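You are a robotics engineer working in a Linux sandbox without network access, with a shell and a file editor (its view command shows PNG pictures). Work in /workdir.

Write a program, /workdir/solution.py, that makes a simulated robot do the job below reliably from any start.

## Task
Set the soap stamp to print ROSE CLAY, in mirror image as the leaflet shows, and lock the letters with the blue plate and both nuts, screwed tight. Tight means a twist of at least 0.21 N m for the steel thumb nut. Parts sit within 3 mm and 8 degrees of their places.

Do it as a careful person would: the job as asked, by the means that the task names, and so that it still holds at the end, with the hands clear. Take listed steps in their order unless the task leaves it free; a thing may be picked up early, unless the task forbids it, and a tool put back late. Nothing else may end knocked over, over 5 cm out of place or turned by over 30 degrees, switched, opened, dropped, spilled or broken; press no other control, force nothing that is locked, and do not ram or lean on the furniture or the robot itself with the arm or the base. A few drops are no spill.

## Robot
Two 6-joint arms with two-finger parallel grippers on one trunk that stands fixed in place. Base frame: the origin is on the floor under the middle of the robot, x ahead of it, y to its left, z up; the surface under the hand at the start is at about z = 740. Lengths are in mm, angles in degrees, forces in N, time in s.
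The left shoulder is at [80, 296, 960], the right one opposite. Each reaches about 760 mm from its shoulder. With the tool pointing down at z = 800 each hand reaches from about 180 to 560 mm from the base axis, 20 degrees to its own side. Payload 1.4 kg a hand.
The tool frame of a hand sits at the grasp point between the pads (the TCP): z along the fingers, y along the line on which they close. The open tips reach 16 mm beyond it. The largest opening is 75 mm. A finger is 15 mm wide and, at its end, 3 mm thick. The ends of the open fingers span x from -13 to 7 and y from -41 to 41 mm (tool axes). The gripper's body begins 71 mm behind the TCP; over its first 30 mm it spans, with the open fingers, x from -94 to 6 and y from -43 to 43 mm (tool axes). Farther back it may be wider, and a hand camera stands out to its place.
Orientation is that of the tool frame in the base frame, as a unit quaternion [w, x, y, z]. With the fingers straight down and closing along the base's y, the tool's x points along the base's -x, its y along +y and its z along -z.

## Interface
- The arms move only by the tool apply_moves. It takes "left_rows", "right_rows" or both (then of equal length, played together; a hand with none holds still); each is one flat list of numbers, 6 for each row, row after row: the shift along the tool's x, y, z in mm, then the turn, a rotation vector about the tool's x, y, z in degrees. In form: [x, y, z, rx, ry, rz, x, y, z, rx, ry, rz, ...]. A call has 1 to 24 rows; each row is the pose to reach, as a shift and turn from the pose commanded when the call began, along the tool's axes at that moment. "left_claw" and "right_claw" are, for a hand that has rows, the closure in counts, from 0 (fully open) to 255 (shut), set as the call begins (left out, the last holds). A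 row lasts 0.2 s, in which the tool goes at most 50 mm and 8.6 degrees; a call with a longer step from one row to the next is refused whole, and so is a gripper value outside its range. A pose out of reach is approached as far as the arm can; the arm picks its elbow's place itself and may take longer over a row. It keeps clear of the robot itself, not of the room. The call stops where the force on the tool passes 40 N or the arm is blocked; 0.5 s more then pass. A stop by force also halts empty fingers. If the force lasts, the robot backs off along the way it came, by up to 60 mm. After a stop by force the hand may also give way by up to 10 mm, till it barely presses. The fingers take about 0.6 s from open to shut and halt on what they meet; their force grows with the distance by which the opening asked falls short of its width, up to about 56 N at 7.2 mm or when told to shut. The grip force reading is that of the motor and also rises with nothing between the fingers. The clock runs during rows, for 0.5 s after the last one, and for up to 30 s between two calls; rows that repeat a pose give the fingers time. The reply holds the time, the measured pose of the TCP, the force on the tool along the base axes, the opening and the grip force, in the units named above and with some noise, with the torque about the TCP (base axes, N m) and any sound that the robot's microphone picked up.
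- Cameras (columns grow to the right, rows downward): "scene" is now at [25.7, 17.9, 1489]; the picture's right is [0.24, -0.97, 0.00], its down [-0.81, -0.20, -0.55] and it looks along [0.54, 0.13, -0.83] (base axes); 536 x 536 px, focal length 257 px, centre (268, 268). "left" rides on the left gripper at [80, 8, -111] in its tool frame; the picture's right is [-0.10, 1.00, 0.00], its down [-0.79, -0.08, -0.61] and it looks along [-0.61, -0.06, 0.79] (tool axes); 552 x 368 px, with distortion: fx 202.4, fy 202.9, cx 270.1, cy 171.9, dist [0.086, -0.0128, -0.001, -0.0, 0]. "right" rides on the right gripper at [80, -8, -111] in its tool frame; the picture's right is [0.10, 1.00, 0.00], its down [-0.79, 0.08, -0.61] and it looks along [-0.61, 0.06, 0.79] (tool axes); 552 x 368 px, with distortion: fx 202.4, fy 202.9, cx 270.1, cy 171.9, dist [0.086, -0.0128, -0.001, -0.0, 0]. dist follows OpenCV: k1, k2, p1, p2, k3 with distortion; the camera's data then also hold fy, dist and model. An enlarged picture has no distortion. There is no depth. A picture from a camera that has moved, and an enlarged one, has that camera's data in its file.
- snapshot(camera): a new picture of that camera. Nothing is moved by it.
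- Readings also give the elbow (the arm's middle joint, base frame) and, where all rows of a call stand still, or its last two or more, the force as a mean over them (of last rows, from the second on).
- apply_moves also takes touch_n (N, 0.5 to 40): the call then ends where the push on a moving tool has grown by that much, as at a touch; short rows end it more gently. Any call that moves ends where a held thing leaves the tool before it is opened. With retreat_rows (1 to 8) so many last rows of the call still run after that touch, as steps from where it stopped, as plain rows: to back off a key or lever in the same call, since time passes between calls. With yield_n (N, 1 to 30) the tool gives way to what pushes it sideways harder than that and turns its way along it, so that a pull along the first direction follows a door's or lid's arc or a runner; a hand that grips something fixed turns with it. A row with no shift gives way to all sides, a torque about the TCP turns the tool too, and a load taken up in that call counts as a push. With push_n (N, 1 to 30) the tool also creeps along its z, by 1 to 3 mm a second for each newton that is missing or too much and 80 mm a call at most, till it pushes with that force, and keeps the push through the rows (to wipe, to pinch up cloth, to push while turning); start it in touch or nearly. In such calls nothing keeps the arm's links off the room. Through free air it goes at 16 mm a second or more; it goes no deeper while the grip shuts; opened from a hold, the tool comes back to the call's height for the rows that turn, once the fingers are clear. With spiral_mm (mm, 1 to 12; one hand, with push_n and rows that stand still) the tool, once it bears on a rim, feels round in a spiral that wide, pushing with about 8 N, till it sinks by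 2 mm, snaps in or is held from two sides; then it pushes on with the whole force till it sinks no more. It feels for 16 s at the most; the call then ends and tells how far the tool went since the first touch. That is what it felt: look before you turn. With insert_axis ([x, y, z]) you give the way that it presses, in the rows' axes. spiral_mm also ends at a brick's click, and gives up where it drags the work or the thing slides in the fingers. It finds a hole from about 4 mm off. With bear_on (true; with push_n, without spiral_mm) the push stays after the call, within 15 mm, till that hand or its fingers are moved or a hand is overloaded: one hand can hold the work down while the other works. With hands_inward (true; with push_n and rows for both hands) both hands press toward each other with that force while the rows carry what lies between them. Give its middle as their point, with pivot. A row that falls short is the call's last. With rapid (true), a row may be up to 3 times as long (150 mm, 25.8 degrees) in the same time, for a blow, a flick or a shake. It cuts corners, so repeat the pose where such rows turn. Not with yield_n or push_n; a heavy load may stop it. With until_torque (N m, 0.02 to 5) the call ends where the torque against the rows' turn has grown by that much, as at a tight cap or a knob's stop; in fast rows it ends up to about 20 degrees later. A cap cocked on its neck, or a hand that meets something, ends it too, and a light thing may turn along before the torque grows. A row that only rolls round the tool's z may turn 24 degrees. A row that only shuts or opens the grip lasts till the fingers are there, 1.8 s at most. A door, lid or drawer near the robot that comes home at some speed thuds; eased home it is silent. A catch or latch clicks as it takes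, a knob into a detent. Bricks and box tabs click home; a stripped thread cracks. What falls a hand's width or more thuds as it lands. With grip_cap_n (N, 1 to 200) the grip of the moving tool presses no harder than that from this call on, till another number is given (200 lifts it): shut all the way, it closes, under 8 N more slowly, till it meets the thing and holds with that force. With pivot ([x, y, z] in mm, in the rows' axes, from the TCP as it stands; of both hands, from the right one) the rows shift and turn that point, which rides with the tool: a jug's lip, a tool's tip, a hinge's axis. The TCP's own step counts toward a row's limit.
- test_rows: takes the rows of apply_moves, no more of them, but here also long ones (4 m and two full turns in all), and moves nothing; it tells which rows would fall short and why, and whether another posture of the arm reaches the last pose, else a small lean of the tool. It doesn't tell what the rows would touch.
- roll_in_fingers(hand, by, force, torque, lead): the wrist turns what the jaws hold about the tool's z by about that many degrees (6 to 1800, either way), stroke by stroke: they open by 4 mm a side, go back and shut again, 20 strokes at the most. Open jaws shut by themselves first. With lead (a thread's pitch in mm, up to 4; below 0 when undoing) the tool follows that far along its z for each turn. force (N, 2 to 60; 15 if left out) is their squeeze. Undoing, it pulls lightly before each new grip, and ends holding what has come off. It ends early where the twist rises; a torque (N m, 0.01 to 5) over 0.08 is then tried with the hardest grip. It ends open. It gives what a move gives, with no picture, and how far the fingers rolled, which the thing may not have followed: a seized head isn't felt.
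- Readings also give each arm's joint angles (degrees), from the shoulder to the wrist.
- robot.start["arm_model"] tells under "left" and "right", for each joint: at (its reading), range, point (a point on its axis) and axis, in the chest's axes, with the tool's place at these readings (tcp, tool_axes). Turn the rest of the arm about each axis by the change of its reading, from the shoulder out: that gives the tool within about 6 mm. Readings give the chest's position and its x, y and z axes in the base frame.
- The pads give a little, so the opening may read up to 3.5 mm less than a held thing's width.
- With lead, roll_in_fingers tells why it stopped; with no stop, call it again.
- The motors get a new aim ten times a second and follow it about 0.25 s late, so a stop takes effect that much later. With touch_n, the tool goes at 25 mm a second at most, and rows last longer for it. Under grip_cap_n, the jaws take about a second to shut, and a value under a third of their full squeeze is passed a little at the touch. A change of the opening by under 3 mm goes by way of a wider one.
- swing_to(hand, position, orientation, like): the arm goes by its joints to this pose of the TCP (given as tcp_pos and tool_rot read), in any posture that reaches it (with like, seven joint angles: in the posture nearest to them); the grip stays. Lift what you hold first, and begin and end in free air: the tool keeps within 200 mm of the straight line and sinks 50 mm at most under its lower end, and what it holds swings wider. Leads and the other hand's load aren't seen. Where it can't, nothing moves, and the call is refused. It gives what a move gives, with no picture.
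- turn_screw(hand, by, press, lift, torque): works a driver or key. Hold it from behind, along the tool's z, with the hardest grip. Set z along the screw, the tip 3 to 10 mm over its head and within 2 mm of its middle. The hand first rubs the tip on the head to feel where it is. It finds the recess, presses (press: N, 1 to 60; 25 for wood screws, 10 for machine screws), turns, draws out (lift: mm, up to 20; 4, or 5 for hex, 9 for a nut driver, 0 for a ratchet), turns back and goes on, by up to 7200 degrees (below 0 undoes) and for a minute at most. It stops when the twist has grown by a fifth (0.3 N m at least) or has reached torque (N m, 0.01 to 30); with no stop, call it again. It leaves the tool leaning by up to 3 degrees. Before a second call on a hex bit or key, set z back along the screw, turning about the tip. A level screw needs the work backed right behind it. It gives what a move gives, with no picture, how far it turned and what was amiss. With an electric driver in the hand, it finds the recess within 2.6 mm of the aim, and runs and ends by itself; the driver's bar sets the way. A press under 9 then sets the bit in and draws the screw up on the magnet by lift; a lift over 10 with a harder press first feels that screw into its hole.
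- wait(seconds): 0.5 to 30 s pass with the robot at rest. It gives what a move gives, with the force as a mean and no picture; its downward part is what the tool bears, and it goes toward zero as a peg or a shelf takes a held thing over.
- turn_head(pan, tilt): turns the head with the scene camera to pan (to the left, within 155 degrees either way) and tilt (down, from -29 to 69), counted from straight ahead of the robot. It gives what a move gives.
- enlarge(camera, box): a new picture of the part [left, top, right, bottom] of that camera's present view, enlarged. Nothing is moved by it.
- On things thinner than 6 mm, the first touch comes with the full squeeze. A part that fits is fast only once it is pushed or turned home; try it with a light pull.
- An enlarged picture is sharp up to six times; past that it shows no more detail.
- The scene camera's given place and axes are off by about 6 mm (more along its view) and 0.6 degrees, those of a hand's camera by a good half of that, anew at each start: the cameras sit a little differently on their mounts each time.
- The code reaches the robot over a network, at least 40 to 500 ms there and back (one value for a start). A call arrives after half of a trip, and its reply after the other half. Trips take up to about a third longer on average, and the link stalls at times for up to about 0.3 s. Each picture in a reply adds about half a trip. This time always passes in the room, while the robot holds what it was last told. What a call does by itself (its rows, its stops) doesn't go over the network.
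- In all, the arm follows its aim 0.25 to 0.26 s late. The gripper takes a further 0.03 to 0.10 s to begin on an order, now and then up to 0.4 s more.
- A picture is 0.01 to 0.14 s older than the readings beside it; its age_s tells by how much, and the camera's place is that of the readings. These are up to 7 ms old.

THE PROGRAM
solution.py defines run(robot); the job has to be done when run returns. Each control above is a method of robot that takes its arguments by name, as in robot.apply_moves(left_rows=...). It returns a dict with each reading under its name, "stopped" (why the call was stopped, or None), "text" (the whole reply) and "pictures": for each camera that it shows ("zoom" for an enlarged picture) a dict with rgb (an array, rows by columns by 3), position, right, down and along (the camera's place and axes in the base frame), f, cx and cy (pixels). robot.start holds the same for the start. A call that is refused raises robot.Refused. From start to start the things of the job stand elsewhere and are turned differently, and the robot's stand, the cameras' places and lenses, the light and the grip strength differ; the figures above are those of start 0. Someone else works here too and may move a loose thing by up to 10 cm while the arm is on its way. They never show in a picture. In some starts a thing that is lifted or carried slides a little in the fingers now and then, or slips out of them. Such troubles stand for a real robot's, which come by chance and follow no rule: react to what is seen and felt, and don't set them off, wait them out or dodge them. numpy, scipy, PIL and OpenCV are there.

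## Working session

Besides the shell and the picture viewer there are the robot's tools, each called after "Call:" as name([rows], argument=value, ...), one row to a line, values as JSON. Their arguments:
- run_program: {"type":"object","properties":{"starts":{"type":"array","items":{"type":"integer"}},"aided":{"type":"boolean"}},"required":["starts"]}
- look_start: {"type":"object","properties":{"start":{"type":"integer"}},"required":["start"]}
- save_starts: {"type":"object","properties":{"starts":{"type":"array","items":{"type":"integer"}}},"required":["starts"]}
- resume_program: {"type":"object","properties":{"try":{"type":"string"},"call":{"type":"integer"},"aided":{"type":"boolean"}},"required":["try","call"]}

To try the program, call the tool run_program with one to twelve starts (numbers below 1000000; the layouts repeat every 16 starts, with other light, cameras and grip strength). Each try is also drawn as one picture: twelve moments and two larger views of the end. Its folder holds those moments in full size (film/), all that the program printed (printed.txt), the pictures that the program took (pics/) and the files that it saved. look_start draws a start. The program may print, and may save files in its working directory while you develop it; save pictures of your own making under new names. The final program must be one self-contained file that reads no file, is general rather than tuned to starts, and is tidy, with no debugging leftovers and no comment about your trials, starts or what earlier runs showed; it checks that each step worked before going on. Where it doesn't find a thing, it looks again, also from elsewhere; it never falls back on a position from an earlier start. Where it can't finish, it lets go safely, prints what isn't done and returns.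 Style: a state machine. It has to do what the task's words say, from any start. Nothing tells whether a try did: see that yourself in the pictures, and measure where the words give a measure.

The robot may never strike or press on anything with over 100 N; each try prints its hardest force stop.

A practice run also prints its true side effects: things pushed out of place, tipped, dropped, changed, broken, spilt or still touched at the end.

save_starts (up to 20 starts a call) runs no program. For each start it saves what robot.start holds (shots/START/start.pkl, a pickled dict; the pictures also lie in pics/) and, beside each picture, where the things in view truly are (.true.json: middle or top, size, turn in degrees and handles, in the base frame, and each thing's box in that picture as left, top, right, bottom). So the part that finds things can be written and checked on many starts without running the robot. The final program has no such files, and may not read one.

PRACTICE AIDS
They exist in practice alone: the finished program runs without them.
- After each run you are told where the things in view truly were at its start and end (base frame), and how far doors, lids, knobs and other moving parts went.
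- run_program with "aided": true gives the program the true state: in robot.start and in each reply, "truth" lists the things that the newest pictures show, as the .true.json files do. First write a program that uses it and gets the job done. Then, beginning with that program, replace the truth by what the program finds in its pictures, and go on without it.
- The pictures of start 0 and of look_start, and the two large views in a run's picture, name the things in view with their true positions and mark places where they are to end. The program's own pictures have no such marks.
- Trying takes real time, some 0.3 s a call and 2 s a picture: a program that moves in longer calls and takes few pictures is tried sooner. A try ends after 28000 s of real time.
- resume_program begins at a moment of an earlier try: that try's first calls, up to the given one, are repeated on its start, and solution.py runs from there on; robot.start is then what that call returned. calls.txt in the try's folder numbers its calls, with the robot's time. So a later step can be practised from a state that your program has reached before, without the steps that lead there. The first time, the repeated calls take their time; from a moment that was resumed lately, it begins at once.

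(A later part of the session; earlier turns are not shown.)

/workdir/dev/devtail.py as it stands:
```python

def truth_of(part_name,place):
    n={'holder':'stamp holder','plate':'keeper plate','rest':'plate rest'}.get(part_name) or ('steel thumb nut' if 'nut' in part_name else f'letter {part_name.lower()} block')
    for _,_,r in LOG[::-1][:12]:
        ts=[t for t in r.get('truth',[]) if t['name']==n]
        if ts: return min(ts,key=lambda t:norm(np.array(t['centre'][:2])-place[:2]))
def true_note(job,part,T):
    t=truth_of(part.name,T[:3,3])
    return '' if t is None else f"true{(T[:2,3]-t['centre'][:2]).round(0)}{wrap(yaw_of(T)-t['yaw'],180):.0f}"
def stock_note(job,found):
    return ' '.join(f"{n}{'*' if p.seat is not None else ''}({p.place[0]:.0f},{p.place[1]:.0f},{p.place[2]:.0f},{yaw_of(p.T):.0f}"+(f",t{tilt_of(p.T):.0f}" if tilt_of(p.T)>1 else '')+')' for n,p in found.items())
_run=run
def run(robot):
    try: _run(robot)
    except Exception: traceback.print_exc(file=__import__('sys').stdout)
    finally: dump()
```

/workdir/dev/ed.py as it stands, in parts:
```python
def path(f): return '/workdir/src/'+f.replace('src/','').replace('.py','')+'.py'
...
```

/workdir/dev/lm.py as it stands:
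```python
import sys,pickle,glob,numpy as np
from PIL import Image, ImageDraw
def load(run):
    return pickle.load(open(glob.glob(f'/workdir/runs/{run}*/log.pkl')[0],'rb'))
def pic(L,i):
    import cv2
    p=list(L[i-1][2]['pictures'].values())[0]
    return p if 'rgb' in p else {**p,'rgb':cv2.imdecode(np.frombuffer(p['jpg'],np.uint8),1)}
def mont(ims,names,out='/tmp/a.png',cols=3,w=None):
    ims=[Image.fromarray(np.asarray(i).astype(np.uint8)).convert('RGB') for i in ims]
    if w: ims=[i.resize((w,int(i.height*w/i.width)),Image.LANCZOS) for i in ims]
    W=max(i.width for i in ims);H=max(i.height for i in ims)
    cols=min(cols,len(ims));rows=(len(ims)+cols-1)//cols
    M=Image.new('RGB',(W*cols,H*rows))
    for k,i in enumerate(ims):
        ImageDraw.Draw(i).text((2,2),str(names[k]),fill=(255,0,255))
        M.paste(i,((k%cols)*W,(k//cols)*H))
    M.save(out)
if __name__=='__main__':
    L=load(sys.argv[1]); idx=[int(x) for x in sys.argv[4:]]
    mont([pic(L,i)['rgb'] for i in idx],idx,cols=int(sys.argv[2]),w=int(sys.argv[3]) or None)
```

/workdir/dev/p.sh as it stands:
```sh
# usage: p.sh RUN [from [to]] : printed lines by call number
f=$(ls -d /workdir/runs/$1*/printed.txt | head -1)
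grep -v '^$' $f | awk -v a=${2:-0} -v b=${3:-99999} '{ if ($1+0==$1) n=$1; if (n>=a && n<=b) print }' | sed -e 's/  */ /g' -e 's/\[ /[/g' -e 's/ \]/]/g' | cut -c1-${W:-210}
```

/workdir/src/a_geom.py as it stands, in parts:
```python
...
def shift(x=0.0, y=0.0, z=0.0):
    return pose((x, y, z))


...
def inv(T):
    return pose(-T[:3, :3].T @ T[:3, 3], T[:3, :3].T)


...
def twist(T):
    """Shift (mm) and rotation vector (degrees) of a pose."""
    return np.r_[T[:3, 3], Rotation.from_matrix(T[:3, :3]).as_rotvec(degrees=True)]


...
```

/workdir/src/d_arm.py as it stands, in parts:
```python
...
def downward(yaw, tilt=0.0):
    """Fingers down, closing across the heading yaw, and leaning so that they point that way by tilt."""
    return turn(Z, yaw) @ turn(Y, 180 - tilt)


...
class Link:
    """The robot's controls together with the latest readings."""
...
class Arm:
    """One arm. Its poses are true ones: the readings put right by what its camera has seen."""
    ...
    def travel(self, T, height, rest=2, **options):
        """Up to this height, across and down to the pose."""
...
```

```bash
cd /workdir; F='letter [ROSECLAY] .*brass\|innov\|^$\|refit'; sh dev/p.sh 020_start10 163 164 | grep letter; sh dev/p.sh 020_start10 236 251 | grep -v "$F" | sed "s/{'stops so.*//"| cut -c1-150; echo; sh dev/p.sh 020_start10 296 326 | grep -v "$F"| sed "s/{'stops so.*//" | cut -c1-150; python3 - <<'E'
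import sys; sys.path.insert(0,'dev')
from h import *
L=load('020_start10'); last=None
for i in range(236,len(L)+1):
    r=L[i-1][2]
    s=[ (t['name'][:3],*[int(v) for v in t['centre']],int(t['yaw']),t.get('tilt')) for t in r.get('truth',[]) if 'holder' in t['name'] or ('nut' in t['name'] and t['centre'][1]>0) or (i<250 and 'rest' in t['name'])]
    if s!=last and s and (i<252 or i>305): print(i,s)
    last=s
E
```

```text
163 letter A 0.59 ('A', 0) 0.59 brass
164 letter A 0.59 ('A', 0) 0.59 brass
236 plate 0.99 [-319.24 144.23 17.56 0.51 -0.17 -62.17]
236 SURVEY holder(429,173,740,149) plate(627,-117,756,86) rest(627,-117,740,86) R*(395,173,751,149) O*(412,163,751,149) S*(428,153,751,149) E*(444,143
236 STATE decide Y
236 MOVE plate right 5.14 tilt 48.0 [353.08 -2. 740. 0. 0. 0.]
236 STATE pick plate
237 309.1s r n21 {} [377.1 105.3 866.4] err [-2.6 -4.8 1.4] [0.3 0.1 0.3] F [0.8 0.8 1.4] op 75.0 
238 sight holder 45 0.83 109 [-9.91 13.14 -7.81 3.11 -1.07 -3.45]
239 312.5s r n13 {'right_claw': 0} [623.4 -128.8 805.8] err [-0.9 -4.2 -0.1] [-0.3 0.1 -0.3] F [0.1 -0.1 1.3] op 75.0 
240 sight plate 15 0.96 224 [12.61 -0.5 -3.01 1.45 0.04 0.2]
240 STATE decide plate
240 MOVE plate right 5.23 tilt 48.0 [353.08 -2. 740. 0. 0. 0.]
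240 STATE pick plate
241 315.9s r n9 {'right_claw': 0} [623.2 -123.4 805.4] err [-2.7 -4.3 -0.5] [-0.3 0. -0.2] F [0.4 -0.3 1.8] op 75.0 
242 sight plate 15 0.96 212 [-0.43 -0.26 -0.01 0.2 0.11 0.01]
243 318.1s r n7 {} [626.1 -119.5 769.5] err [-2.6 -4.7 -0.2] [-0.2 -0. -0.2] F [-4.2 -0.5 0.9] op 75.0 
244 320.7s r n9 {'grip_cap_n': 200, 'right_claw': 255} [619.8 -121.2 845.5] err [-8.6 -6.3 -12.2] [-0.6 2. -0.3] F [13.6 0.3 -1.6] op 57.0 
244 STATE deliver plate
244 STATE set_down plate
245 324.4s r n16 {} [338.6 -9.7 786.5] err [-6.1 -7.7 -9.] [-1. 1.6 0.3] F [0.1 0.5 0.5] op 57.0 
246 held plate 0.62 200 [6.11 -0.03 -1.21 0.49 0.35 -1.07] open 57.0
247 326.3s r n6 {} [338.5 -4.3 757.8] err [-5.9 -8.2 -3.9] [-0.7 1.3 -0.] F [0.3 -0.4 -1.1] op 57.0 
248 327.3s r n2 {} [339.3 -3.5 756.6] err [-5.1 -7.4 -2.9] [-0.4 1.1 -0.1] F [-0.1 -1.4 -0.2] op 57.0 
249 328.2s r n2 {} [338. -5.7 756.1] err [-1.3 -2.2 -0.6] [0.4 -0.2 -0.2] F [1. 2.5 -0.3] op 57.0 
250 330.6s r n8 {'right_claw': 0} [337.2 -8.9 799.7] err [-2. -5.3 -4.8] [-0.2 0.3 -0.2] F [0.1 0.7 -1.] op 75.0 
251 sight plate 15 0.86 209 [4.88 -3.08 -3.01 -0.21 -0.12 -0.45]
251 STATE decide plate
251 MOVE plate left 0.4 tilt 0.0 None
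251 STATE pick plate

296 sight holder 8 0.93 150 [0.2 1.65 0.4 3.88 0.01 0.3]
296 rim 0.96 93 [0.04 0.07 0.06 0.01 0.03 0.07] plate 0.94 [-0.09 -0.51 23.43 0. 0.02 0.01]
296 plate height 0.37
296 STATE decide plate
296 MOVE nut 1 left 0.01 tilt 10.0 None
296 STATE pick nut 1
297 430.9s l n14 {'left_claw': 85} [326.2 -104.8 802.2] err [-4.5 2. -5.4] [0.1 2.2 0.1] F [0.6 0.6 1.] op 50.2 
298 sight nut 1 15 0.89 60 [-0.38 -4.58 0.6 -0.01 0.07 0.]
299 433.1s l n7 {} [327.8 -111.7 767.7] err [-7.3 -0.2 0.1] [-0.2 2. 0.1] F [1.3 -0.6 1.1] op 50.2 
300 434.0s l n2 {} [327.7 -109.1 762.6] err [-8.9 0.2 0.3] [0. 2.1 0.1] F [1.2 -0.3 1.6] op 50.2 
301 435.0s l n2 {} [327.2 -109. 761.6] err [-9.4 0.7 -0.5] [0.1 2.1 0.1] F [-0.6 2.9 0.2] op 50.2 
302 437.5s l n9 {'grip_cap_n': 200, 'left_claw': 255} [327.3 -108.3 836.4] err [-9.3 1.5 -8.8] [0.5 2.3 -0.2] F [4.5 -4.7 -1.5] op 27.8 
302 STATE deliver nut 1
302 STATE start_nut nut 1
303 441.5s l n17 {} [353. 206.2 814.3] err [-10.6 1.5 -5.4] [0.1 2.2 0.2] F [-0.1 -0.6 0.3] op 27.8 
304 held nut 1 0.93 50 [-0.23 0.01 0.89 0.1 -0.17 0.] open 27.8
305 sight holder 12 0.67 123 [-1.69 7.13 6.69 4.87 -0.69 0.26]
306 443.2s l n4 {} [360.3 205.4 805.5] err [-8.7 2. -4.4] [0.3 1.8 -0.] F [-0.6 -0.3 0.5] op 27.8 
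307 sight holder 8 0.6 120 [0.78 -1.51 -2.48 -0.38 -0.48 0.28]
307 hover est-plan [2.9 1.7 3.] true-est [-0.6 0.9 3.] tilt 2/2
308 447.6s l n18 {} [355.8 204.4 794.7] err [-16.1 6.8 -1.] [1.1 3.3 -0.] F [-5.4 3.5 5.3] op 27.8 
309 451.6s l n17 {} [357.5 212.4 794.7] err [6. 0.6 6.5] [-0. -1.5 0.8] F [-1.5 1.5 5.9] op 27.8 
310 455.6s l n17 {} [365.9 213.5 794.1] err [9.1 -2.7 6.9] [-0.5 -2.1 0.2] F [-2.1 -0.1 5.] op 27.8 
310 SUNK [-0.03 1. 4.42 -0.17 -0.77 95.]
311 456.9s l n4 {} [369. 213.7 799.8] err [-13.1 4.1 -8.2] [0.6 2.7 0.2] F [1.6 -0.1 -2.2] op 27.8 
311 PULL 6.2 [-2.95 -1.03 10.08 0.2 0.38 95.04]
311 STATE back_out nut 1
312 457.9s l n2 {} [359.5 215.4 795.9] err [-9.4 1.5 -4.7] [0.1 1.7 -0.] F [3.8 -0.6 -0.3] op 27.8 
313 459.4s l n5 {} [358.9 214.6 823.4] err [-10. 0.7 -7.8] [0.3 2.4 0.2] F [0.7 0.4 -1.6] op 27.8 
313 STATE decide nut 1
313 MOVE nut 1 left 0.01 tilt 7.75 None
313 STATE deliver nut 1
313 STATE start_nut nut 1
314 463.3s l n16 {} [382.6 180.9 860.4] err [-7.6 1. -6.4] [0.1 1.7 -0.2] F [-3.4 0.3 -1.7] op 27.8 
315 467.0s l n16 {} [475.6 131.2 808.1] err [-10.7 0.5 -10.5] [0. 2.1 -0.2] F [0. 0.5 0.3] op 27.8 
316 held nut 1 0.95 50 [0.1 -0.01 -0.12 0.06 -0.08 0.] open 27.8
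317 sight holder 12 0.6 155 [-0.9 0.61 0.31 -0.33 -0.05 -0.32]
318 468.8s l n4 {} [481.7 129.4 801.] err [-10.4 0.3 -9.8] [0. 2.2 0.2] F [2.8 -1.3 -0.3] op 27.8 
319 sight holder 8 0.67 140 [-0.07 1.78 5.72 -1.21 4.41 -1.55]
319 hover est-plan [0.8 2.1 -3.] true-est [3.1 2.4 1.] tilt 3/2
320 473.3s l n18 {} [481.9 128.2 794.7] err [-8.4 5.3 5.3] [0.4 1.3 0.1] F [-3.2 1.5 4.8] op 27.8 
321 477.2s l n17 {} [477.8 140.3 793.6] err [6. 0.6 13.2] [-1. -1.7 0.9] F [-2.9 1.6 6.] op 27.8 
322 481.1s l n17 {} [491.7 141.1 793.8] err [14.2 -2.5 15.1] [-0.9 -3.6 0.7] F [6.6 -0.3 6.5] op 27.8 
322 SUNK [-2.42 -3.09 3.97 0.08 0.25 90.78]
323 482.7s l n5 {} [498.2 141.1 799.5] err [-11.7 5.6 -20.4] [0.8 3.5 0.1] F [1.3 -0.7 -3.1] op 27.8 
323 PULL 6.4 [-8.38 -6.54 9.66 0.97 1.51 90.76]
323 STATE back_out nut 1
324 483.6s l n2 {} [495.1 141.4 795.2] err [-3. 0.3 -4.7] [-0.2 1. 0.2] F [-2.7 1.4 0.2] op 27.8 
325 485.0s l n4 {} [488.6 143.8 815.1] err [-9.4 2.6 -16.] [0.5 2.6 0.2] F [-0.2 -0.6 -2.2] op 27.8 
325 STATE decide nut 1
325 MOVE nut 1 left 2.0 tilt 7.67 None
325 STATE deliver nut 1
325 STATE start_nut nut 1
326 489.0s l n17 {} [374.4 192.1 858.6] err [-7.5 0. -8.2] [-0.1 2.4 -0.] F [-1.7 -0.5 -1.8] op 27.8 
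236 [('sta', 429, 175, 759, 149, 0)]
237 [('sta', 429, 175, 759, 149, 0), ('pla', 627, -114, 748, -94, 0)]
244 [('sta', 429, 175, 759, 149, 0), ('pla', 626, -109, 748, -100, 0)]
250 [('sta', 429, 175, 759, 149, 0)]
306 [('sta', 429, 175, 759, 149, 0), ('ste', 364, 211, 798, 126, 2)]
308 [('sta', 429, 175, 759, 149, 0), ('ste', 359, 212, 787, 127, 2)]
309 [('sta', 429, 175, 759, 149, 0), ('ste', 365, 219, 786, 54, 1)]
310 [('sta', 429, 175, 759, 149, 0), ('ste', 370, 216, 786, -73, 0)]
311 [('sta', 429, 175, 759, 149, 0), ('ste', 371, 215, 790, -73, 0)]
312 [('sta', 429, 175, 759, 149, 0), ('ste', 362, 217, 786, -73, 1)]
313 [('sta', 429, 175, 759, 149, 0), ('ste', 361, 216, 814, -73, 2)]
314 [('sta', 429, 175, 759, 149, 0), ('ste', 388, 185, 850, 33, 10)]
315 [('sta', 429, 175, 759, 149, 0), ('ste', 478, 138, 797, 122, 2)]
318 [('sta', 429, 175, 759, 149, 0), ('ste', 485, 136, 790, 122, 2)]
320 [('sta', 429, 175, 759, 149, 0), ('ste', 484, 137, 786, 122, 1)]
321 [('sta', 429, 175, 759, 149, 0), ('ste', 484, 147, 786, 49, 1)]
322 [('sta', 429, 175, 759, 149, 0), ('ste', 494, 144, 786, -77, 1)]
323 [('sta', 429, 175, 759, 149, 0), ('ste', 498, 142, 789, -77, 1)]
324 [('sta', 429, 175, 759, 149, 0), ('ste', 496, 141, 786, -77, 1)]
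325 [('sta', 429, 175, 759, 149, 0), ('ste', 489, 144, 805, -77, 1)]
326 [('sta', 429, 175, 759, 149, 0), ('ste', 379, 194, 848, 36, 10)]
327 [('sta', 429, 175, 759, 149, 0), ('ste', 357, 212, 804, 128, 2)]
330 [('sta', 429, 175, 759, 149, 0), ('ste', 365, 212, 795, 128, 2)]
332 [('sta', 429, 175, 759, 149, 0), ('ste', 359, 213, 787, 128, 3)]
333 [('sta', 429, 175, 759, 149, 0), ('ste', 363, 221, 786, 55, 2)]
334 [('sta', 429, 175, 759, 149, 0), ('ste', 372, 218, 786, -71, 0)]
335 [('sta', 429, 175, 759, 149, 0), ('ste', 375, 216, 788, -71, 1)]
336 [('sta', 429, 175, 759, 149, 0), ('ste', 369, 216, 786, -71, 1)]
337 [('sta', 429, 175, 759, 149, 0), ('ste', 365, 218, 812, -71, 2)]
338 [('sta', 429, 175, 759, 149, 0), ('ste', 388, 181, 845, 33, 7)]
339 [('sta', 429, 175, 759, 149, 0), ('ste', 476, 139, 799, 123, 2)]
342 [('sta', 429, 175, 759, 149, 0), ('ste', 485, 137, 792, 123, 2)]
344 [('sta', 429, 175, 759, 149, 0), ('ste', 482, 138, 786, 123, 1)]
345 [('sta', 429, 175, 759, 149, 0), ('ste', 484, 147, 786, 50, 1)]
346 [('sta', 429, 175, 759, 149, 0), ('ste', 495, 146, 786, -76, 1)]
347 [('sta', 429, 175, 759, 149, 0), ('ste', 499, 143, 792, -76, 2)]
348 [('sta', 429, 175, 759, 149, 0), ('ste', 492, 144, 786, -76, 0)]
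349 [('sta', 429, 175, 759, 149, 0), ('ste', 488, 146, 805, -76, 1)]
350 [('sta', 429, 175, 759, 149, 0), ('ste', 366, 52, 787, 45, 2)]
352 [('sta', 429, 175, 759, 149, 0), ('ste', 372, 46, 751, 44, 2)]
353 [('sta', 429, 175, 759, 149, 0), ('ste', 371, 46, 749, 44, 2)]
354 [('sta', 429, 175, 759, 149, 0), ('ste', 369, 46, 749, 45, 2)]
355 [('sta', 429, 175, 759, 149, 0), ('ste', 369, 46, 749, 45, 0)]
362 [('sta', 429, 175, 759, 149, 0), ('ste', 367, 48, 818, 45, 1)]
363 [('sta', 429, 175, 759, 149, 0), ('ste', 479, 138, 798, 123, 2)]
366 [('sta', 429, 175, 759, 149, 0), ('ste', 487, 138, 791, 124, 2)]
368 [('sta', 429, 175, 759, 149, 0), ('ste', 487, 139, 786, 124, 1)]
369 [('sta', 429, 176, 759, 149, 0), ('ste', 490, 138, 786, 50, 0)]
370 [('sta', 429, 176, 759, 149, 0), ('ste', 490, 138, 785, -76, 0)]
373 [('sta', 429, 176, 759, 149, 0), ('ste', 490, 138, 786, -76, 0)]
374 [('sta', 368, 143, 759, 104, 0), ('ste', 367, 70, 782, 46, 10)]
376 [('sta', 368, 143, 759, 104, 0), ('ste', 372, 69, 780, 45, 5)]
377 [('sta', 368, 143, 759, 104, 0), ('ste', 372, 69, 779, 46, 9)]
378 [('sta', 368, 143, 759, 104, 0), ('ste', 372, 69, 779, 45, 9)]
```

```bash
cd /workdir; cat dev/mkexp.sh; cat > dev/exp.py <<'E'
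def run(robot):
    link=Link(robot); arm=Arm(link,'right'); import re
    arm.travel(shift(400,-100,880)@downward(0),860)
    for y in (-30,-260):
      for tilt in (0,20,40,56):
        out=[]
        for head in (0,45,90,135,-45,-90):
            xs=np.arange(480,170,-15)
            P=[shift(x,y,760)@downward(head,tilt) for x in xs]
            rows=[float(v) for T in P for v in twist(inv(arm.aim)@T)]
            try:
                t=robot.test_rows(right_rows=rows)['text']
            except Exception as e: t=str(e)
            if tilt==40 and y==-30 and head in(0,90): print(t[:900])
            m=[(int(a),b[:30]) for a,b in re.findall(r'[Rr]ow (\d+)[: ]+([^;)]*)',t)]
            body=[a for a,b in m if 'meet' in b]
            out.append(f"h{head}:{xs[body[0]-1] if body else '-'}({m[0][0] if m else ''})")
        print(y,tilt,*out)
E
sh dev/mkexp.sh
```

```text
cd /workdir; cat src/a_*.py dev/devhead.py src/[b-d]_*.py dev/exptools.py dev/exp.py > solution.py
```

Call:
run_program(starts=[7])

```text
start 7: the program ran to its end; ended at 11 s after 50 calls; force stops 0; side effects: none; picture: runs/021_start7/film.png
truly, at the start (base frame, mm): stamp holder middle [289.0, 150.0, 759.0], turned 88.0 degrees; letter r block middle [628.0, 168.0, 755.0], turned -140.0 degrees; letter o block middle [380.0, -25.0, 755.0], turned 119.0 degrees; letter s block middle [648.0, -16.0, 755.0], turned -3.0 degrees; letter e block middle [491.0, 10.0, 755.0], turned 107.0 degrees; letter c block middle [545.0, 438.0, 755.0], turned -2.0 degrees; letter l block middle [561.0, -31.0, 755.0], turned -136.0 degrees; letter a block middle [435.0, 203.0, 755.0], turned 149.0 degrees; letter y block middle [578.0, 32.0, 755.0], turned -9.0 degrees; keeper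 plate middle [481.0, -127.0, 759.0], turned -72.0 degrees; steel thumb nut middle [481.0, 180.0, 749.0], turned -28.0 degrees; steel thumb nut middle [538.0, 142.0, 749.0], turned 102.0 degrees; plate rest middle [481.0, -127.0, 748.0], turned -72.0 degrees; letter k block middle [468.0, 345.0, 755.0], turned -90.0 degrees; letter t block middle [598.0, 345.0, 755.0], turned -90.0 degrees
truly, at the end (base frame, mm): stamp holder middle [289.0, 150.0, 759.0], turned 88.0 degrees; letter r block middle [628.0, 168.0, 755.0], turned -140.0 degrees; letter o block middle [380.0, -25.0, 755.0], turned 119.0 degrees; letter s block middle [648.0, -16.0, 755.0], turned -3.0 degrees; letter e block middle [491.0, 10.0, 755.0], turned 107.0 degrees; letter c block middle [545.0, 438.0, 755.0], turned -2.0 degrees; letter l block middle [561.0, -31.0, 755.0], turned -136.0 degrees; letter a block middle [435.0, 203.0, 755.0], turned 149.0 degrees; letter y block middle [578.0, 32.0, 755.0], turned -9.0 degrees; keeper plate middle [481.0, -127.0, 759.0], turned -72.0 degrees; steel thumb nut middle [481.0, 180.0, 749.0], turned -28.0 degrees; steel thumb nut middle [538.0, 142.0, 749.0], turned 102.0 degrees; plate rest middle [481.0, -127.0, 748.0], turned -72.0 degrees; letter k block middle [468.0, 345.0, 755.0], turned -90.0 degrees; letter t block middle [598.0, 345.0, 755.0], turned -90.0 degrees; soap stamp leaflet middle [812.0, 47.0, 873.0], turned -95.0 degrees
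2   1.9s r n5 {} [398.6 -98.5 882.3] err [-1.4  1.5  2.3] [-0.2  0.2 -0. ] F [-4.4 -1.9 -0.5] op 75.0  
-30 0 h0:-(1) h45:-(1) h90:210(19) h135:270(15) h-45:195(20) h-90:-(2)
-30 20 h0:285(14) h45:255(16) h90:210(19) h135:240(17) h-45:270(15) h-90:-(1)
right hand would fall short: row 12, 13, 14, 15, 16, 17, 18, 19, 20, 21 (row 12: the arm would meet the robot's body; short by 6.0 mm and 0.0 degrees; no clear posture reaches the last pose from here)
right hand would fall short: row 19, 20, 21 (row 19: the arm would meet the robot's body; short by 17.0 mm and 0.0 degrees; no clear posture reaches the last pose from here)
-30 40 h0:315(12) h45:270(15) h90:210(19) h135:-(1) h-45:270(15) h-90:-(1)
-30 56 h0:285(14) h45:240(17) h90:210(19) h135:-(1) h-45:-(12) h-90:-(1)
-260 0 h0:195(20) h45:210(19) h90:210(19) h135:-(1) h-45:195(20) h-90:210(19)
-260 20 h0:300(13) h45:255(16) h90:210(19) h135:-(1) h-45:270(15) h-90:210(19)
-260 40 h0:315(12) h45:270(15) h90:210(19) h135:-(1) h-45:270(15) h-90:-(12)
-260 56 h0:-(12) h45:-(15) h90:-(14) h135:-(1) h-45:255(16) h-90:-(1)
```

```bash
cd /workdir && sh dev/mk.sh && wc -l src/*.py solution.py && cat dev/mk.sh && cat dev/ed.py && ls
```

```text
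    76 src/a_geom.py
   224 src/b_vision.py
    98 src/c_parts.py
   296 src/d_arm.py
   167 src/e_find.py
   374 src/f_plan.py
    89 src/g_stock.py
   467 src/h_job.py
  1829 solution.py
  3620 total
cd /workdir; cat src/a_*.py dev/devhead.py src/[b-y]_*.py dev/devtail.py > solution.py; python3 -c "import ast;ast.parse(open('/workdir/solution.py').read())"; python3 -m pyflakes solution.py 2>/dev/null | head
def path(f): return '/workdir/src/'+f.replace('src/','').replace('.py','')+'.py'
def sub(f,a,b,n=1):
    p=path(f); s=open(p).read()
    assert a in s,(f,a[:60]); open(p,'w').write(s.replace(a,b) if n==0 else s.replace(a,b,n))
def between(f,a,b,new):
    p=path(f); s=open(p).read(); i=s.index(a); j=s.index(b,i) if b else len(s); open(p,'w').write(s[:i]+new+s[j:])
dev
pics
runs
shots
solution.py
src
start0
```

```bash
cd /workdir && cat src/a_geom.py src/d_arm.py
```

```text
import collections
import copy
import functools
import itertools

import cv2
import numpy as np
from scipy.linalg import block_diag
from scipy.optimize import linear_sum_assignment
from scipy.spatial.transform import Rotation


# ---------------------------------------------------------------- poses

X, Y, Z = np.eye(3)


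def pose(place=(0, 0, 0), axes=None):
    T = np.eye(4)
    T[:3, 3] = place
    if axes is not None:
        T[:3, :3] = axes
    return T


def shift(x=0.0, y=0.0, z=0.0):
    return pose((x, y, z))


def turn(axis, degrees=1.0):
    return pose(axes=cv2.Rodrigues(np.radians(degrees) * np.asarray(axis, float))[0])


def inv(T):
    return pose(-T[:3, :3].T @ T[:3, 3], T[:3, :3].T)


def carry(T, points):
    return np.asarray(points, float) @ T[:3, :3].T + T[:3, 3]


def twist(T):
    """Shift (mm) and rotation vector (degrees) of a pose."""
    return np.r_[T[:3, 3], Rotation.from_matrix(T[:3, :3]).as_rotvec(degrees=True)]


def untwist(six):
    return pose(six[:3], turn(six[3:])[:3, :3])


def flat(x, y, z, yaw):
    return shift(x, y, z) @ turn(Z, yaw)


def yaw_of(T):
    return np.degrees(np.arctan2(T[1, 0] - T[0, 1], T[0, 0] + T[1, 1]))


def tilt_of(T):
    return np.degrees(np.arccos(np.clip(T[2, 2], -1, 1)))


def wrap(angle, period=360.0):
    return (angle + period / 2) % period - period / 2


def norm(v):
    return np.linalg.norm(v, axis=-1)


def unit(v):
    return v / (norm(v)[..., None] + 1e-9)


def corners(low, high):
    return np.array(list(itertools.product(*zip(low, high))), float)


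# ---------------------------------------------------------------- kinematics

JOINT_LIMITS = np.array([[-148, 173], [-88, 118], [24, 175], [-88, 88], [2, 178], [-118, 118]], float)
UPPER_ARM, FOREARM, FOREARM_BEND = 264.0, np.hypot(245, 60), np.degrees(np.arctan2(60, 245))
WRIST_LINK, TCP_IN_WRIST = 74.0, np.array([44.0, 0.0, 166.3])
JOINT_STIFFNESS = np.array([80, 75, 75, 12, 11, 10])  # N m per radian


def forward(side, q):
    """The tool's pose at these joint angles; side is 1 for the left arm and -1 for the right one."""
    return (shift(60, 300 * side, 960) @ turn(Z, -side * q[0]) @ shift(x=20) @ turn(Y, q[1]) @ shift(z=UPPER_ARM)
            @ turn(Y, q[2] - 90) @ shift(245, 0, 60) @ turn(Y, q[3] + 90) @ shift(z=WRIST_LINK)
            @ turn(X, side * (90 - q[4])) @ turn(Z, -side * q[5]) @ shift(*TCP_IN_WRIST))


def joints_for(side, T):
    """Joint angles for a tool pose, or None where it lies too far away."""
    wrist = T[:3, 3] - T[:3, :3] @ TCP_IN_WRIST - (60, 300 * side, 960)
    azimuth = np.arctan2(wrist[1], wrist[0])
    out, across = np.array([np.cos(azimuth), np.sin(azimuth), 0]), np.array([-np.sin(azimuth), np.cos(azimuth), 0])
    along = T[:3, 2]
    lean, pitch = np.arcsin(np.clip(along @ across, -1, 1)), np.arctan2(-along[2], along @ out)
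    ahead, up = wrist @ out - WRIST_LINK * np.cos(pitch) - 20, wrist[2] + WRIST_LINK * np.sin(pitch)
    span = np.hypot(ahead, up)
    if not 20 < span < UPPER_ARM + FOREARM:
        return None
    shoulder = np.arctan2(ahead, up) - np.arccos((UPPER_ARM ** 2 + span ** 2 - FOREARM ** 2) / (2 * UPPER_ARM * span))
    elbow = np.arccos((span ** 2 - UPPER_ARM ** 2 - FOREARM ** 2) / (2 * UPPER_ARM * FOREARM)) + np.radians(FOREARM_BEND)
    unrolled = -(out * np.sin(pitch) + Z * np.cos(pitch))
    roll = np.arctan2(T[:3, 0] @ np.cross(along, unrolled), T[:3, 0] @ unrolled)
    return np.degrees([-side * azimuth, shoulder, elbow, pitch - shoulder - elbow + np.pi / 2,
                       np.pi / 2 + side * lean, -side * roll])


def joint_room(side, T):
    """How many degrees the nearest joint is from its end at this pose; below zero when out of reach."""
    q = joints_for(side, T)
    return -99.0 if q is None else min((q - JOINT_LIMITS[:, 0]).min(), (JOINT_LIMITS[:, 1] - q).min())


def pressing(side, T, force):
    """The aim at which the soft joints put this force on whatever keeps the tool at the pose."""
    q = joints_for(side, T)
    if q is None:
        return T
    levers = np.array([forward(side, q + d)[:3, 3] - T[:3, 3] for d in 0.1 * np.eye(6)]) / 1000 / np.radians(0.1)
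    return forward(side, q + np.degrees(levers @ force / JOINT_STIFFNESS))


def downward(yaw, tilt=0.0):
    """Fingers down, closing across the heading yaw, and leaning so that they point that way by tilt."""
    return turn(Z, yaw) @ turn(Y, 180 - tilt)


def between(A, B, share):
    step = twist(inv(A) @ B)
    return A @ untwist(step * share)


# ---------------------------------------------------------------- an arm

class Trouble(Exception):
    """A step did not go as it should."""


class Link:
    """The robot's controls together with the latest readings."""

    def __init__(self, robot):
        self.robot, self.readings = robot, robot.start
        START.append(robot.start)  # DEV

    def __call__(self, control, **arguments):
        reply = getattr(self.robot, control)(**arguments)
        LOG.append((control, arguments, reply))  # DEV
        if 'clock' in reply:
            self.readings = reply
        return reply


def camera_pose(picture):
    u, _, v = np.linalg.svd(np.c_[picture['right'], picture['down'], picture['along']])
    return pose(picture['position'], u @ v)


def table_colour(picture):
    """The commonest bright, slightly warm colour of a picture."""
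    rgb = np.asarray(picture['rgb'], np.float32)[::3, ::3].reshape(-1, 3)
    bright = rgb[rgb.sum(1) > 0.75 * np.percentile(rgb.sum(1), 75)]
    bright = bright[bright.max(1) < 250] if (bright.max(1) < 250).sum() > 50 else bright
    return np.median(bright / bright.mean(1, keepdims=True), 0) * np.median(bright.mean(1))


class Errors:
    """How far the tool truly lies from its reading: a Gaussian process over offsets of the joints, of the
    base and of the hand, and a rest that changes slowly from pose to pose."""

    REST = np.array([4, 4, 2.5, .2, .2, .2])

    def __init__(self, side):
        self.side, self.seen = side, []
        self.offsets, self.places, self.weights = np.zeros(24), np.zeros((0, 12)), np.zeros((0, 6))

    def features(self, T):
        wrist, shoulder = T[:3, 3] - T[:3, :3] @ TCP_IN_WRIST, np.array([60, 300 * self.side, 960])
        out = unit((wrist - shoulder) * (1, 1, 0))
        across = np.array([-out[1], out[0], 0])
        link = unit(T[:3, 2] - across * (T[:3, 2] @ across))
        axes = np.array([Z, across, across, across, np.cross(across, link), T[:3, 2]]) * np.c_[[.8, .8, .8, 2, 2, 2]]
        hinges = np.array([shoulder, shoulder, shoulder + UPPER_ARM * Z, wrist - WRIST_LINK * link, wrist, wrist])
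        columns = np.zeros((4, 6, 6))
        columns[0] = np.c_[np.radians(np.cross(axes, T[:3, 3] - hinges)), axes]
        for block, (frame, mm, degrees) in zip(columns[1:], ((np.eye(3), 5, .4), (T[:3, :3].T, 1.5, .5),
                                                             (np.array([out, across, Z]), 5, 1.5))):
            block[:3, :3], block[3:, 3:] = mm * frame, degrees * frame
        return columns.reshape(24, 6).T, np.r_[T[:3, 3] / 120, T[:3, :3].ravel() / 1.2]

    def add(self, reading, error, spread):
        self.seen = self.seen[-59:] + [(*self.features(reading), error, spread)]
        linear, self.places, errors, spreads = (np.array(column) for column in zip(*self.seen))
        linear, nearness = linear.reshape(-1, 24), np.exp(-.5 * norm(self.places[:, None] - self.places) ** 2)
        K = linear @ linear.T + np.kron(nearness, np.diag(self.REST)) + block_diag(*spreads)
        weights = np.linalg.solve(K, errors.ravel())
        self.offsets, self.weights = linear.T @ weights, weights.reshape(-1, 6)

    def at(self, reading):
        linear, place = self.features(reading)
        return linear @ self.offsets + self.REST * (np.exp(-.5 * norm(self.places - place) ** 2) @ self.weights)


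class Arm:
    """One arm. Its poses are true ones: the readings put right by what its camera has seen."""

    def __init__(self, link, name):
        self.link, self.name, self.side = link, name, 1 if name == 'left' else -1
        picture = link('snapshot', camera=name)['pictures'][name]
        self.lens = picture['f'], np.array([picture['cx'], picture['cy']]), np.array(picture['rgb'].shape[1::-1])
        self.mount = inv(self.reading) @ camera_pose(picture)
        self.white = table_colour(picture)
        self.aim = self.reading
        self.errors = Errors(self.side)
        self.parked_at, self.fingers_found = None, False

    def read(self, what):
        return self.link.readings[f'{self.name}_{what}']

    @property
    def reading(self):
        w, x, y, z = self.read('tool_rot')
        return pose(self.read('tcp_pos'), Rotation.from_quat([x, y, z, w]).as_matrix())

    @property
    def opening(self):
        return self.read('opening')

    @property
    def joints(self):
        return np.delete(self.read('joint angles'), 2)

    def true_pose(self, reading):
        error = self.errors.at(reading)
        return pose(reading[:3, 3] + error[:3], turn(error[3:])[:3, :3] @ reading[:3, :3])

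    def reading_for(self, T):
        reading = T
        for _ in range(2):
            error = self.errors.at(reading)
            reading = pose(T[:3, 3] - error[:3], turn(-error[3:])[:3, :3] @ T[:3, :3])
        return reading

    @property
    def tool(self):
        return self.true_pose(self.reading)

    def learn(self, fit, known, doubt):
        """A part seen at the fit's pose is known to lie elsewhere, give or take the doubt along its axes."""
        reading, tool = self.reading, known @ inv(fit.T) @ self.tool
        axes, lever = known[:3, :3], tool[:3, 3] - known[:3, 3]
        effect = np.block([[axes, np.radians(np.cross(axes.T, lever).T)], [np.zeros((3, 3)), axes]])
        spread = 4 * np.linalg.inv(fit.information + 1e-3 * np.eye(6)) + np.diag(np.square(doubt))
        say('   innovation', np.r_[tool[:3, 3] - self.tool[:3, 3], twist(tool @ inv(self.tool))[3:]])  # DEV
        self.errors.add(reading, np.r_[tool[:3, 3] - reading[:3, 3], twist(tool @ inv(reading))[3:]],
                        effect @ spread @ effect.T)

    def play(self, aims, opening=None, **options):
        """Run through these aims (in terms of the readings), one row each or as many as the step needs."""
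        degrees = 21.0 if options.get('rapid') else 8.2
        aims = [row for A, B in zip([self.aim] + aims, aims) for row in self.line(A, B, 48.0, degrees)]
        if opening is not None:
            options[f'{self.name}_claw'] = int(round(np.clip(255 * (1 - opening / 75), 0, 255)))
        self.parked_at = None
        for part in np.array_split(np.arange(len(aims)), -(-len(aims) // 24)):
            rows = [float(v) for i in part for v in twist(inv(self.aim) @ aims[i])]
            reply = self.link('apply_moves', **{f'{self.name}_rows': rows}, **options)
            self.aim = aims[part[-1]]
            trace(self, reply)  # DEV
            if 'out of reach' in reply['text']: say('REACH', reply['text'][reply['text'].index('out of reach'):][:300])  # DEV
            if reply['stopped'] or ('out of reach' in reply['text'] and f'row {len(part)}' in reply['text']):
                self.aim = self.reading
            if reply['stopped']:
                if 'until_torque' in options and 'torque' in reply['stopped']:
                    break
                raise Trouble(reply['stopped'])
        return reply

    def line(self, start, end, step=45.0, degrees=8.0):
        size = twist(inv(start) @ end)
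        count = int(max(1, np.ceil(norm(size[:3]) / step), np.ceil(norm(size[3:]) / degrees)))
        return [between(start, end, (i + 1) / count) for i in range(count)]

    def raised(self, T, height):
        """The pose at no less than this height, drawn in toward the shoulder as far as the joints need."""
        T = shift(z=max(0.0, height - T[2, 3])) @ T
        inward = unit(((60, 300 * self.side, 0) - T[:3, 3]) * (1, 1, 0))
        drawn = [shift(*(inward * d)) @ T for d in range(0, 200, 3)]
        return next((P for P in drawn if joint_room(self.side, P) > 0.5), T)

    def arc(self, start, end, height):
        """Rows from one pose to another by way of the joints, no lower than this height."""
        a, b = joints_for(self.side, start), joints_for(self.side, end)
        if a is None or b is None:
            return self.line(start, end)
        fine = [self.raised(forward(self.side, a + (b - a) * s), height) for s in np.linspace(0, 1, 61)]
        sizes = np.array([twist(inv(A) @ B) for A, B in zip(fine, fine[1:])])
        effort = np.r_[0, np.cumsum(np.maximum(norm(sizes[:, :3]) / 44, norm(sizes[:, 3:]) / 7.7) + 1e-6)]
        count = int(np.ceil(effort[-1]))
        at = np.interp(np.arange(1, count) * effort[-1] / count, effort, np.arange(61))
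        return [between(fine[int(i)], fine[int(i) + 1], i % 1) for i in at] + [end]

    def move(self, T):
        self.play([self.reading_for(T)] * 2)

    def travel(self, T, height, rest=2, **options):
        """Up to this height, across and down to the pose."""
        end = self.reading_for(T)
        above = [self.raised(P, height) for P in (self.aim, end)]
        aims = [above[0]] * 2 * bool(above[0][2, 3] > self.aim[2, 3] + 1) + self.arc(above[0], above[1], height)
        if above[1][2, 3] > end[2, 3] + 1:
            aims += [above[1], end]
        return self.play(aims + [end] * rest, **options)

    @property
    def lag(self):
        """How far the aim lies beyond where the tool has come to rest."""
        return (self.aim[:3, 3] - self.reading[:3, 3]).clip(-6, 6)

    def descend(self, T, tolerance=2.2):
        """Across and straight down to the pose, making up for the lag; how far off the tool ends."""
        end = self.reading_for(T)
        for attempt in range(3):
            goal = shift(*self.lag) @ end
            above = self.raised(goal, self.aim[2, 3])
            aims = [self.aim] + [above] * 2 * (attempt == 0)
            self.play(aims[1:] + self.line(aims[-1], goal, 12) + [goal])
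            if norm(self.reading[:3, 3] - end[:3, 3]) < tolerance:
                break
        return norm(self.reading[:3, 3] - end[:3, 3])

    def rise(self, height, opening=None, **options):
        """Set the jaws, if told to, and then go straight up to this height."""
        low, high = self.raised(self.aim, min(height, self.aim[2, 3] + 20)), self.raised(self.aim, height)
        wait = [self.aim] * (0 if opening is None else 3)
        return self.play(wait + self.line(self.aim, low, 10) + [high, high], opening, **options)

    def slacken(self):
        """Stop pushing."""
        if norm(self.reading[:3, 3] - self.aim[:3, 3]) > 5:
            self.play([self.reading] * 2)

    def look(self, points, margin=8, hide_fingers=True):
        """An enlarged picture of the place where these points lie."""
        f, centre, size = self.lens
        seen = carry(inv(self.tool @ self.mount), points)
        pixels = f * seen[:, :2] / np.maximum(seen[:, 2:], 30) + centre
        low, high = np.maximum(pixels.min(0) - margin, 0), np.minimum(pixels.max(0) + margin, size)
        half = np.clip(((high - low) / size).max(), 1 / 6, 0.9) * size / 2
        middle = np.clip((low + high) / 2, half, size - half)
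        box = [int(v) for v in np.r_[middle - half, middle + half].round()]
        picture = self.link('enlarge', camera=self.name, box=box)['pictures']['zoom']
        view = View(picture, self.tool @ self.mount, self.white)
        for hull in finger_hulls(self.opening) if hide_fingers else []:
            view.hide(carry(self.tool, hull))
        return view

    def find_fingers(self):
        """Put right where the camera sits on the hand, by its picture of the open fingers."""
        shape, tool = finger_shape(self.opening), self.tool
        view = self.look(carry(tool, shape.at), 14, hide_fingers=False)
        sight = self.mount[:3, 2]
        found = search_edges(view, shape, [tool @ shift(*(sight * d)) for d in range(-10, 7, 2)], 45)
        fit = fit_edges([view], shape, found[0][1], [8, 8, 8, .05, .05, .05], prior=tool)
        say('fingers', self.name, twist(inv(tool) @ fit.T), fit.support)  # DEV
        if fit.support > 0.6:
            self.mount, self.fingers_found = inv(fit.T) @ view.camera, True
```

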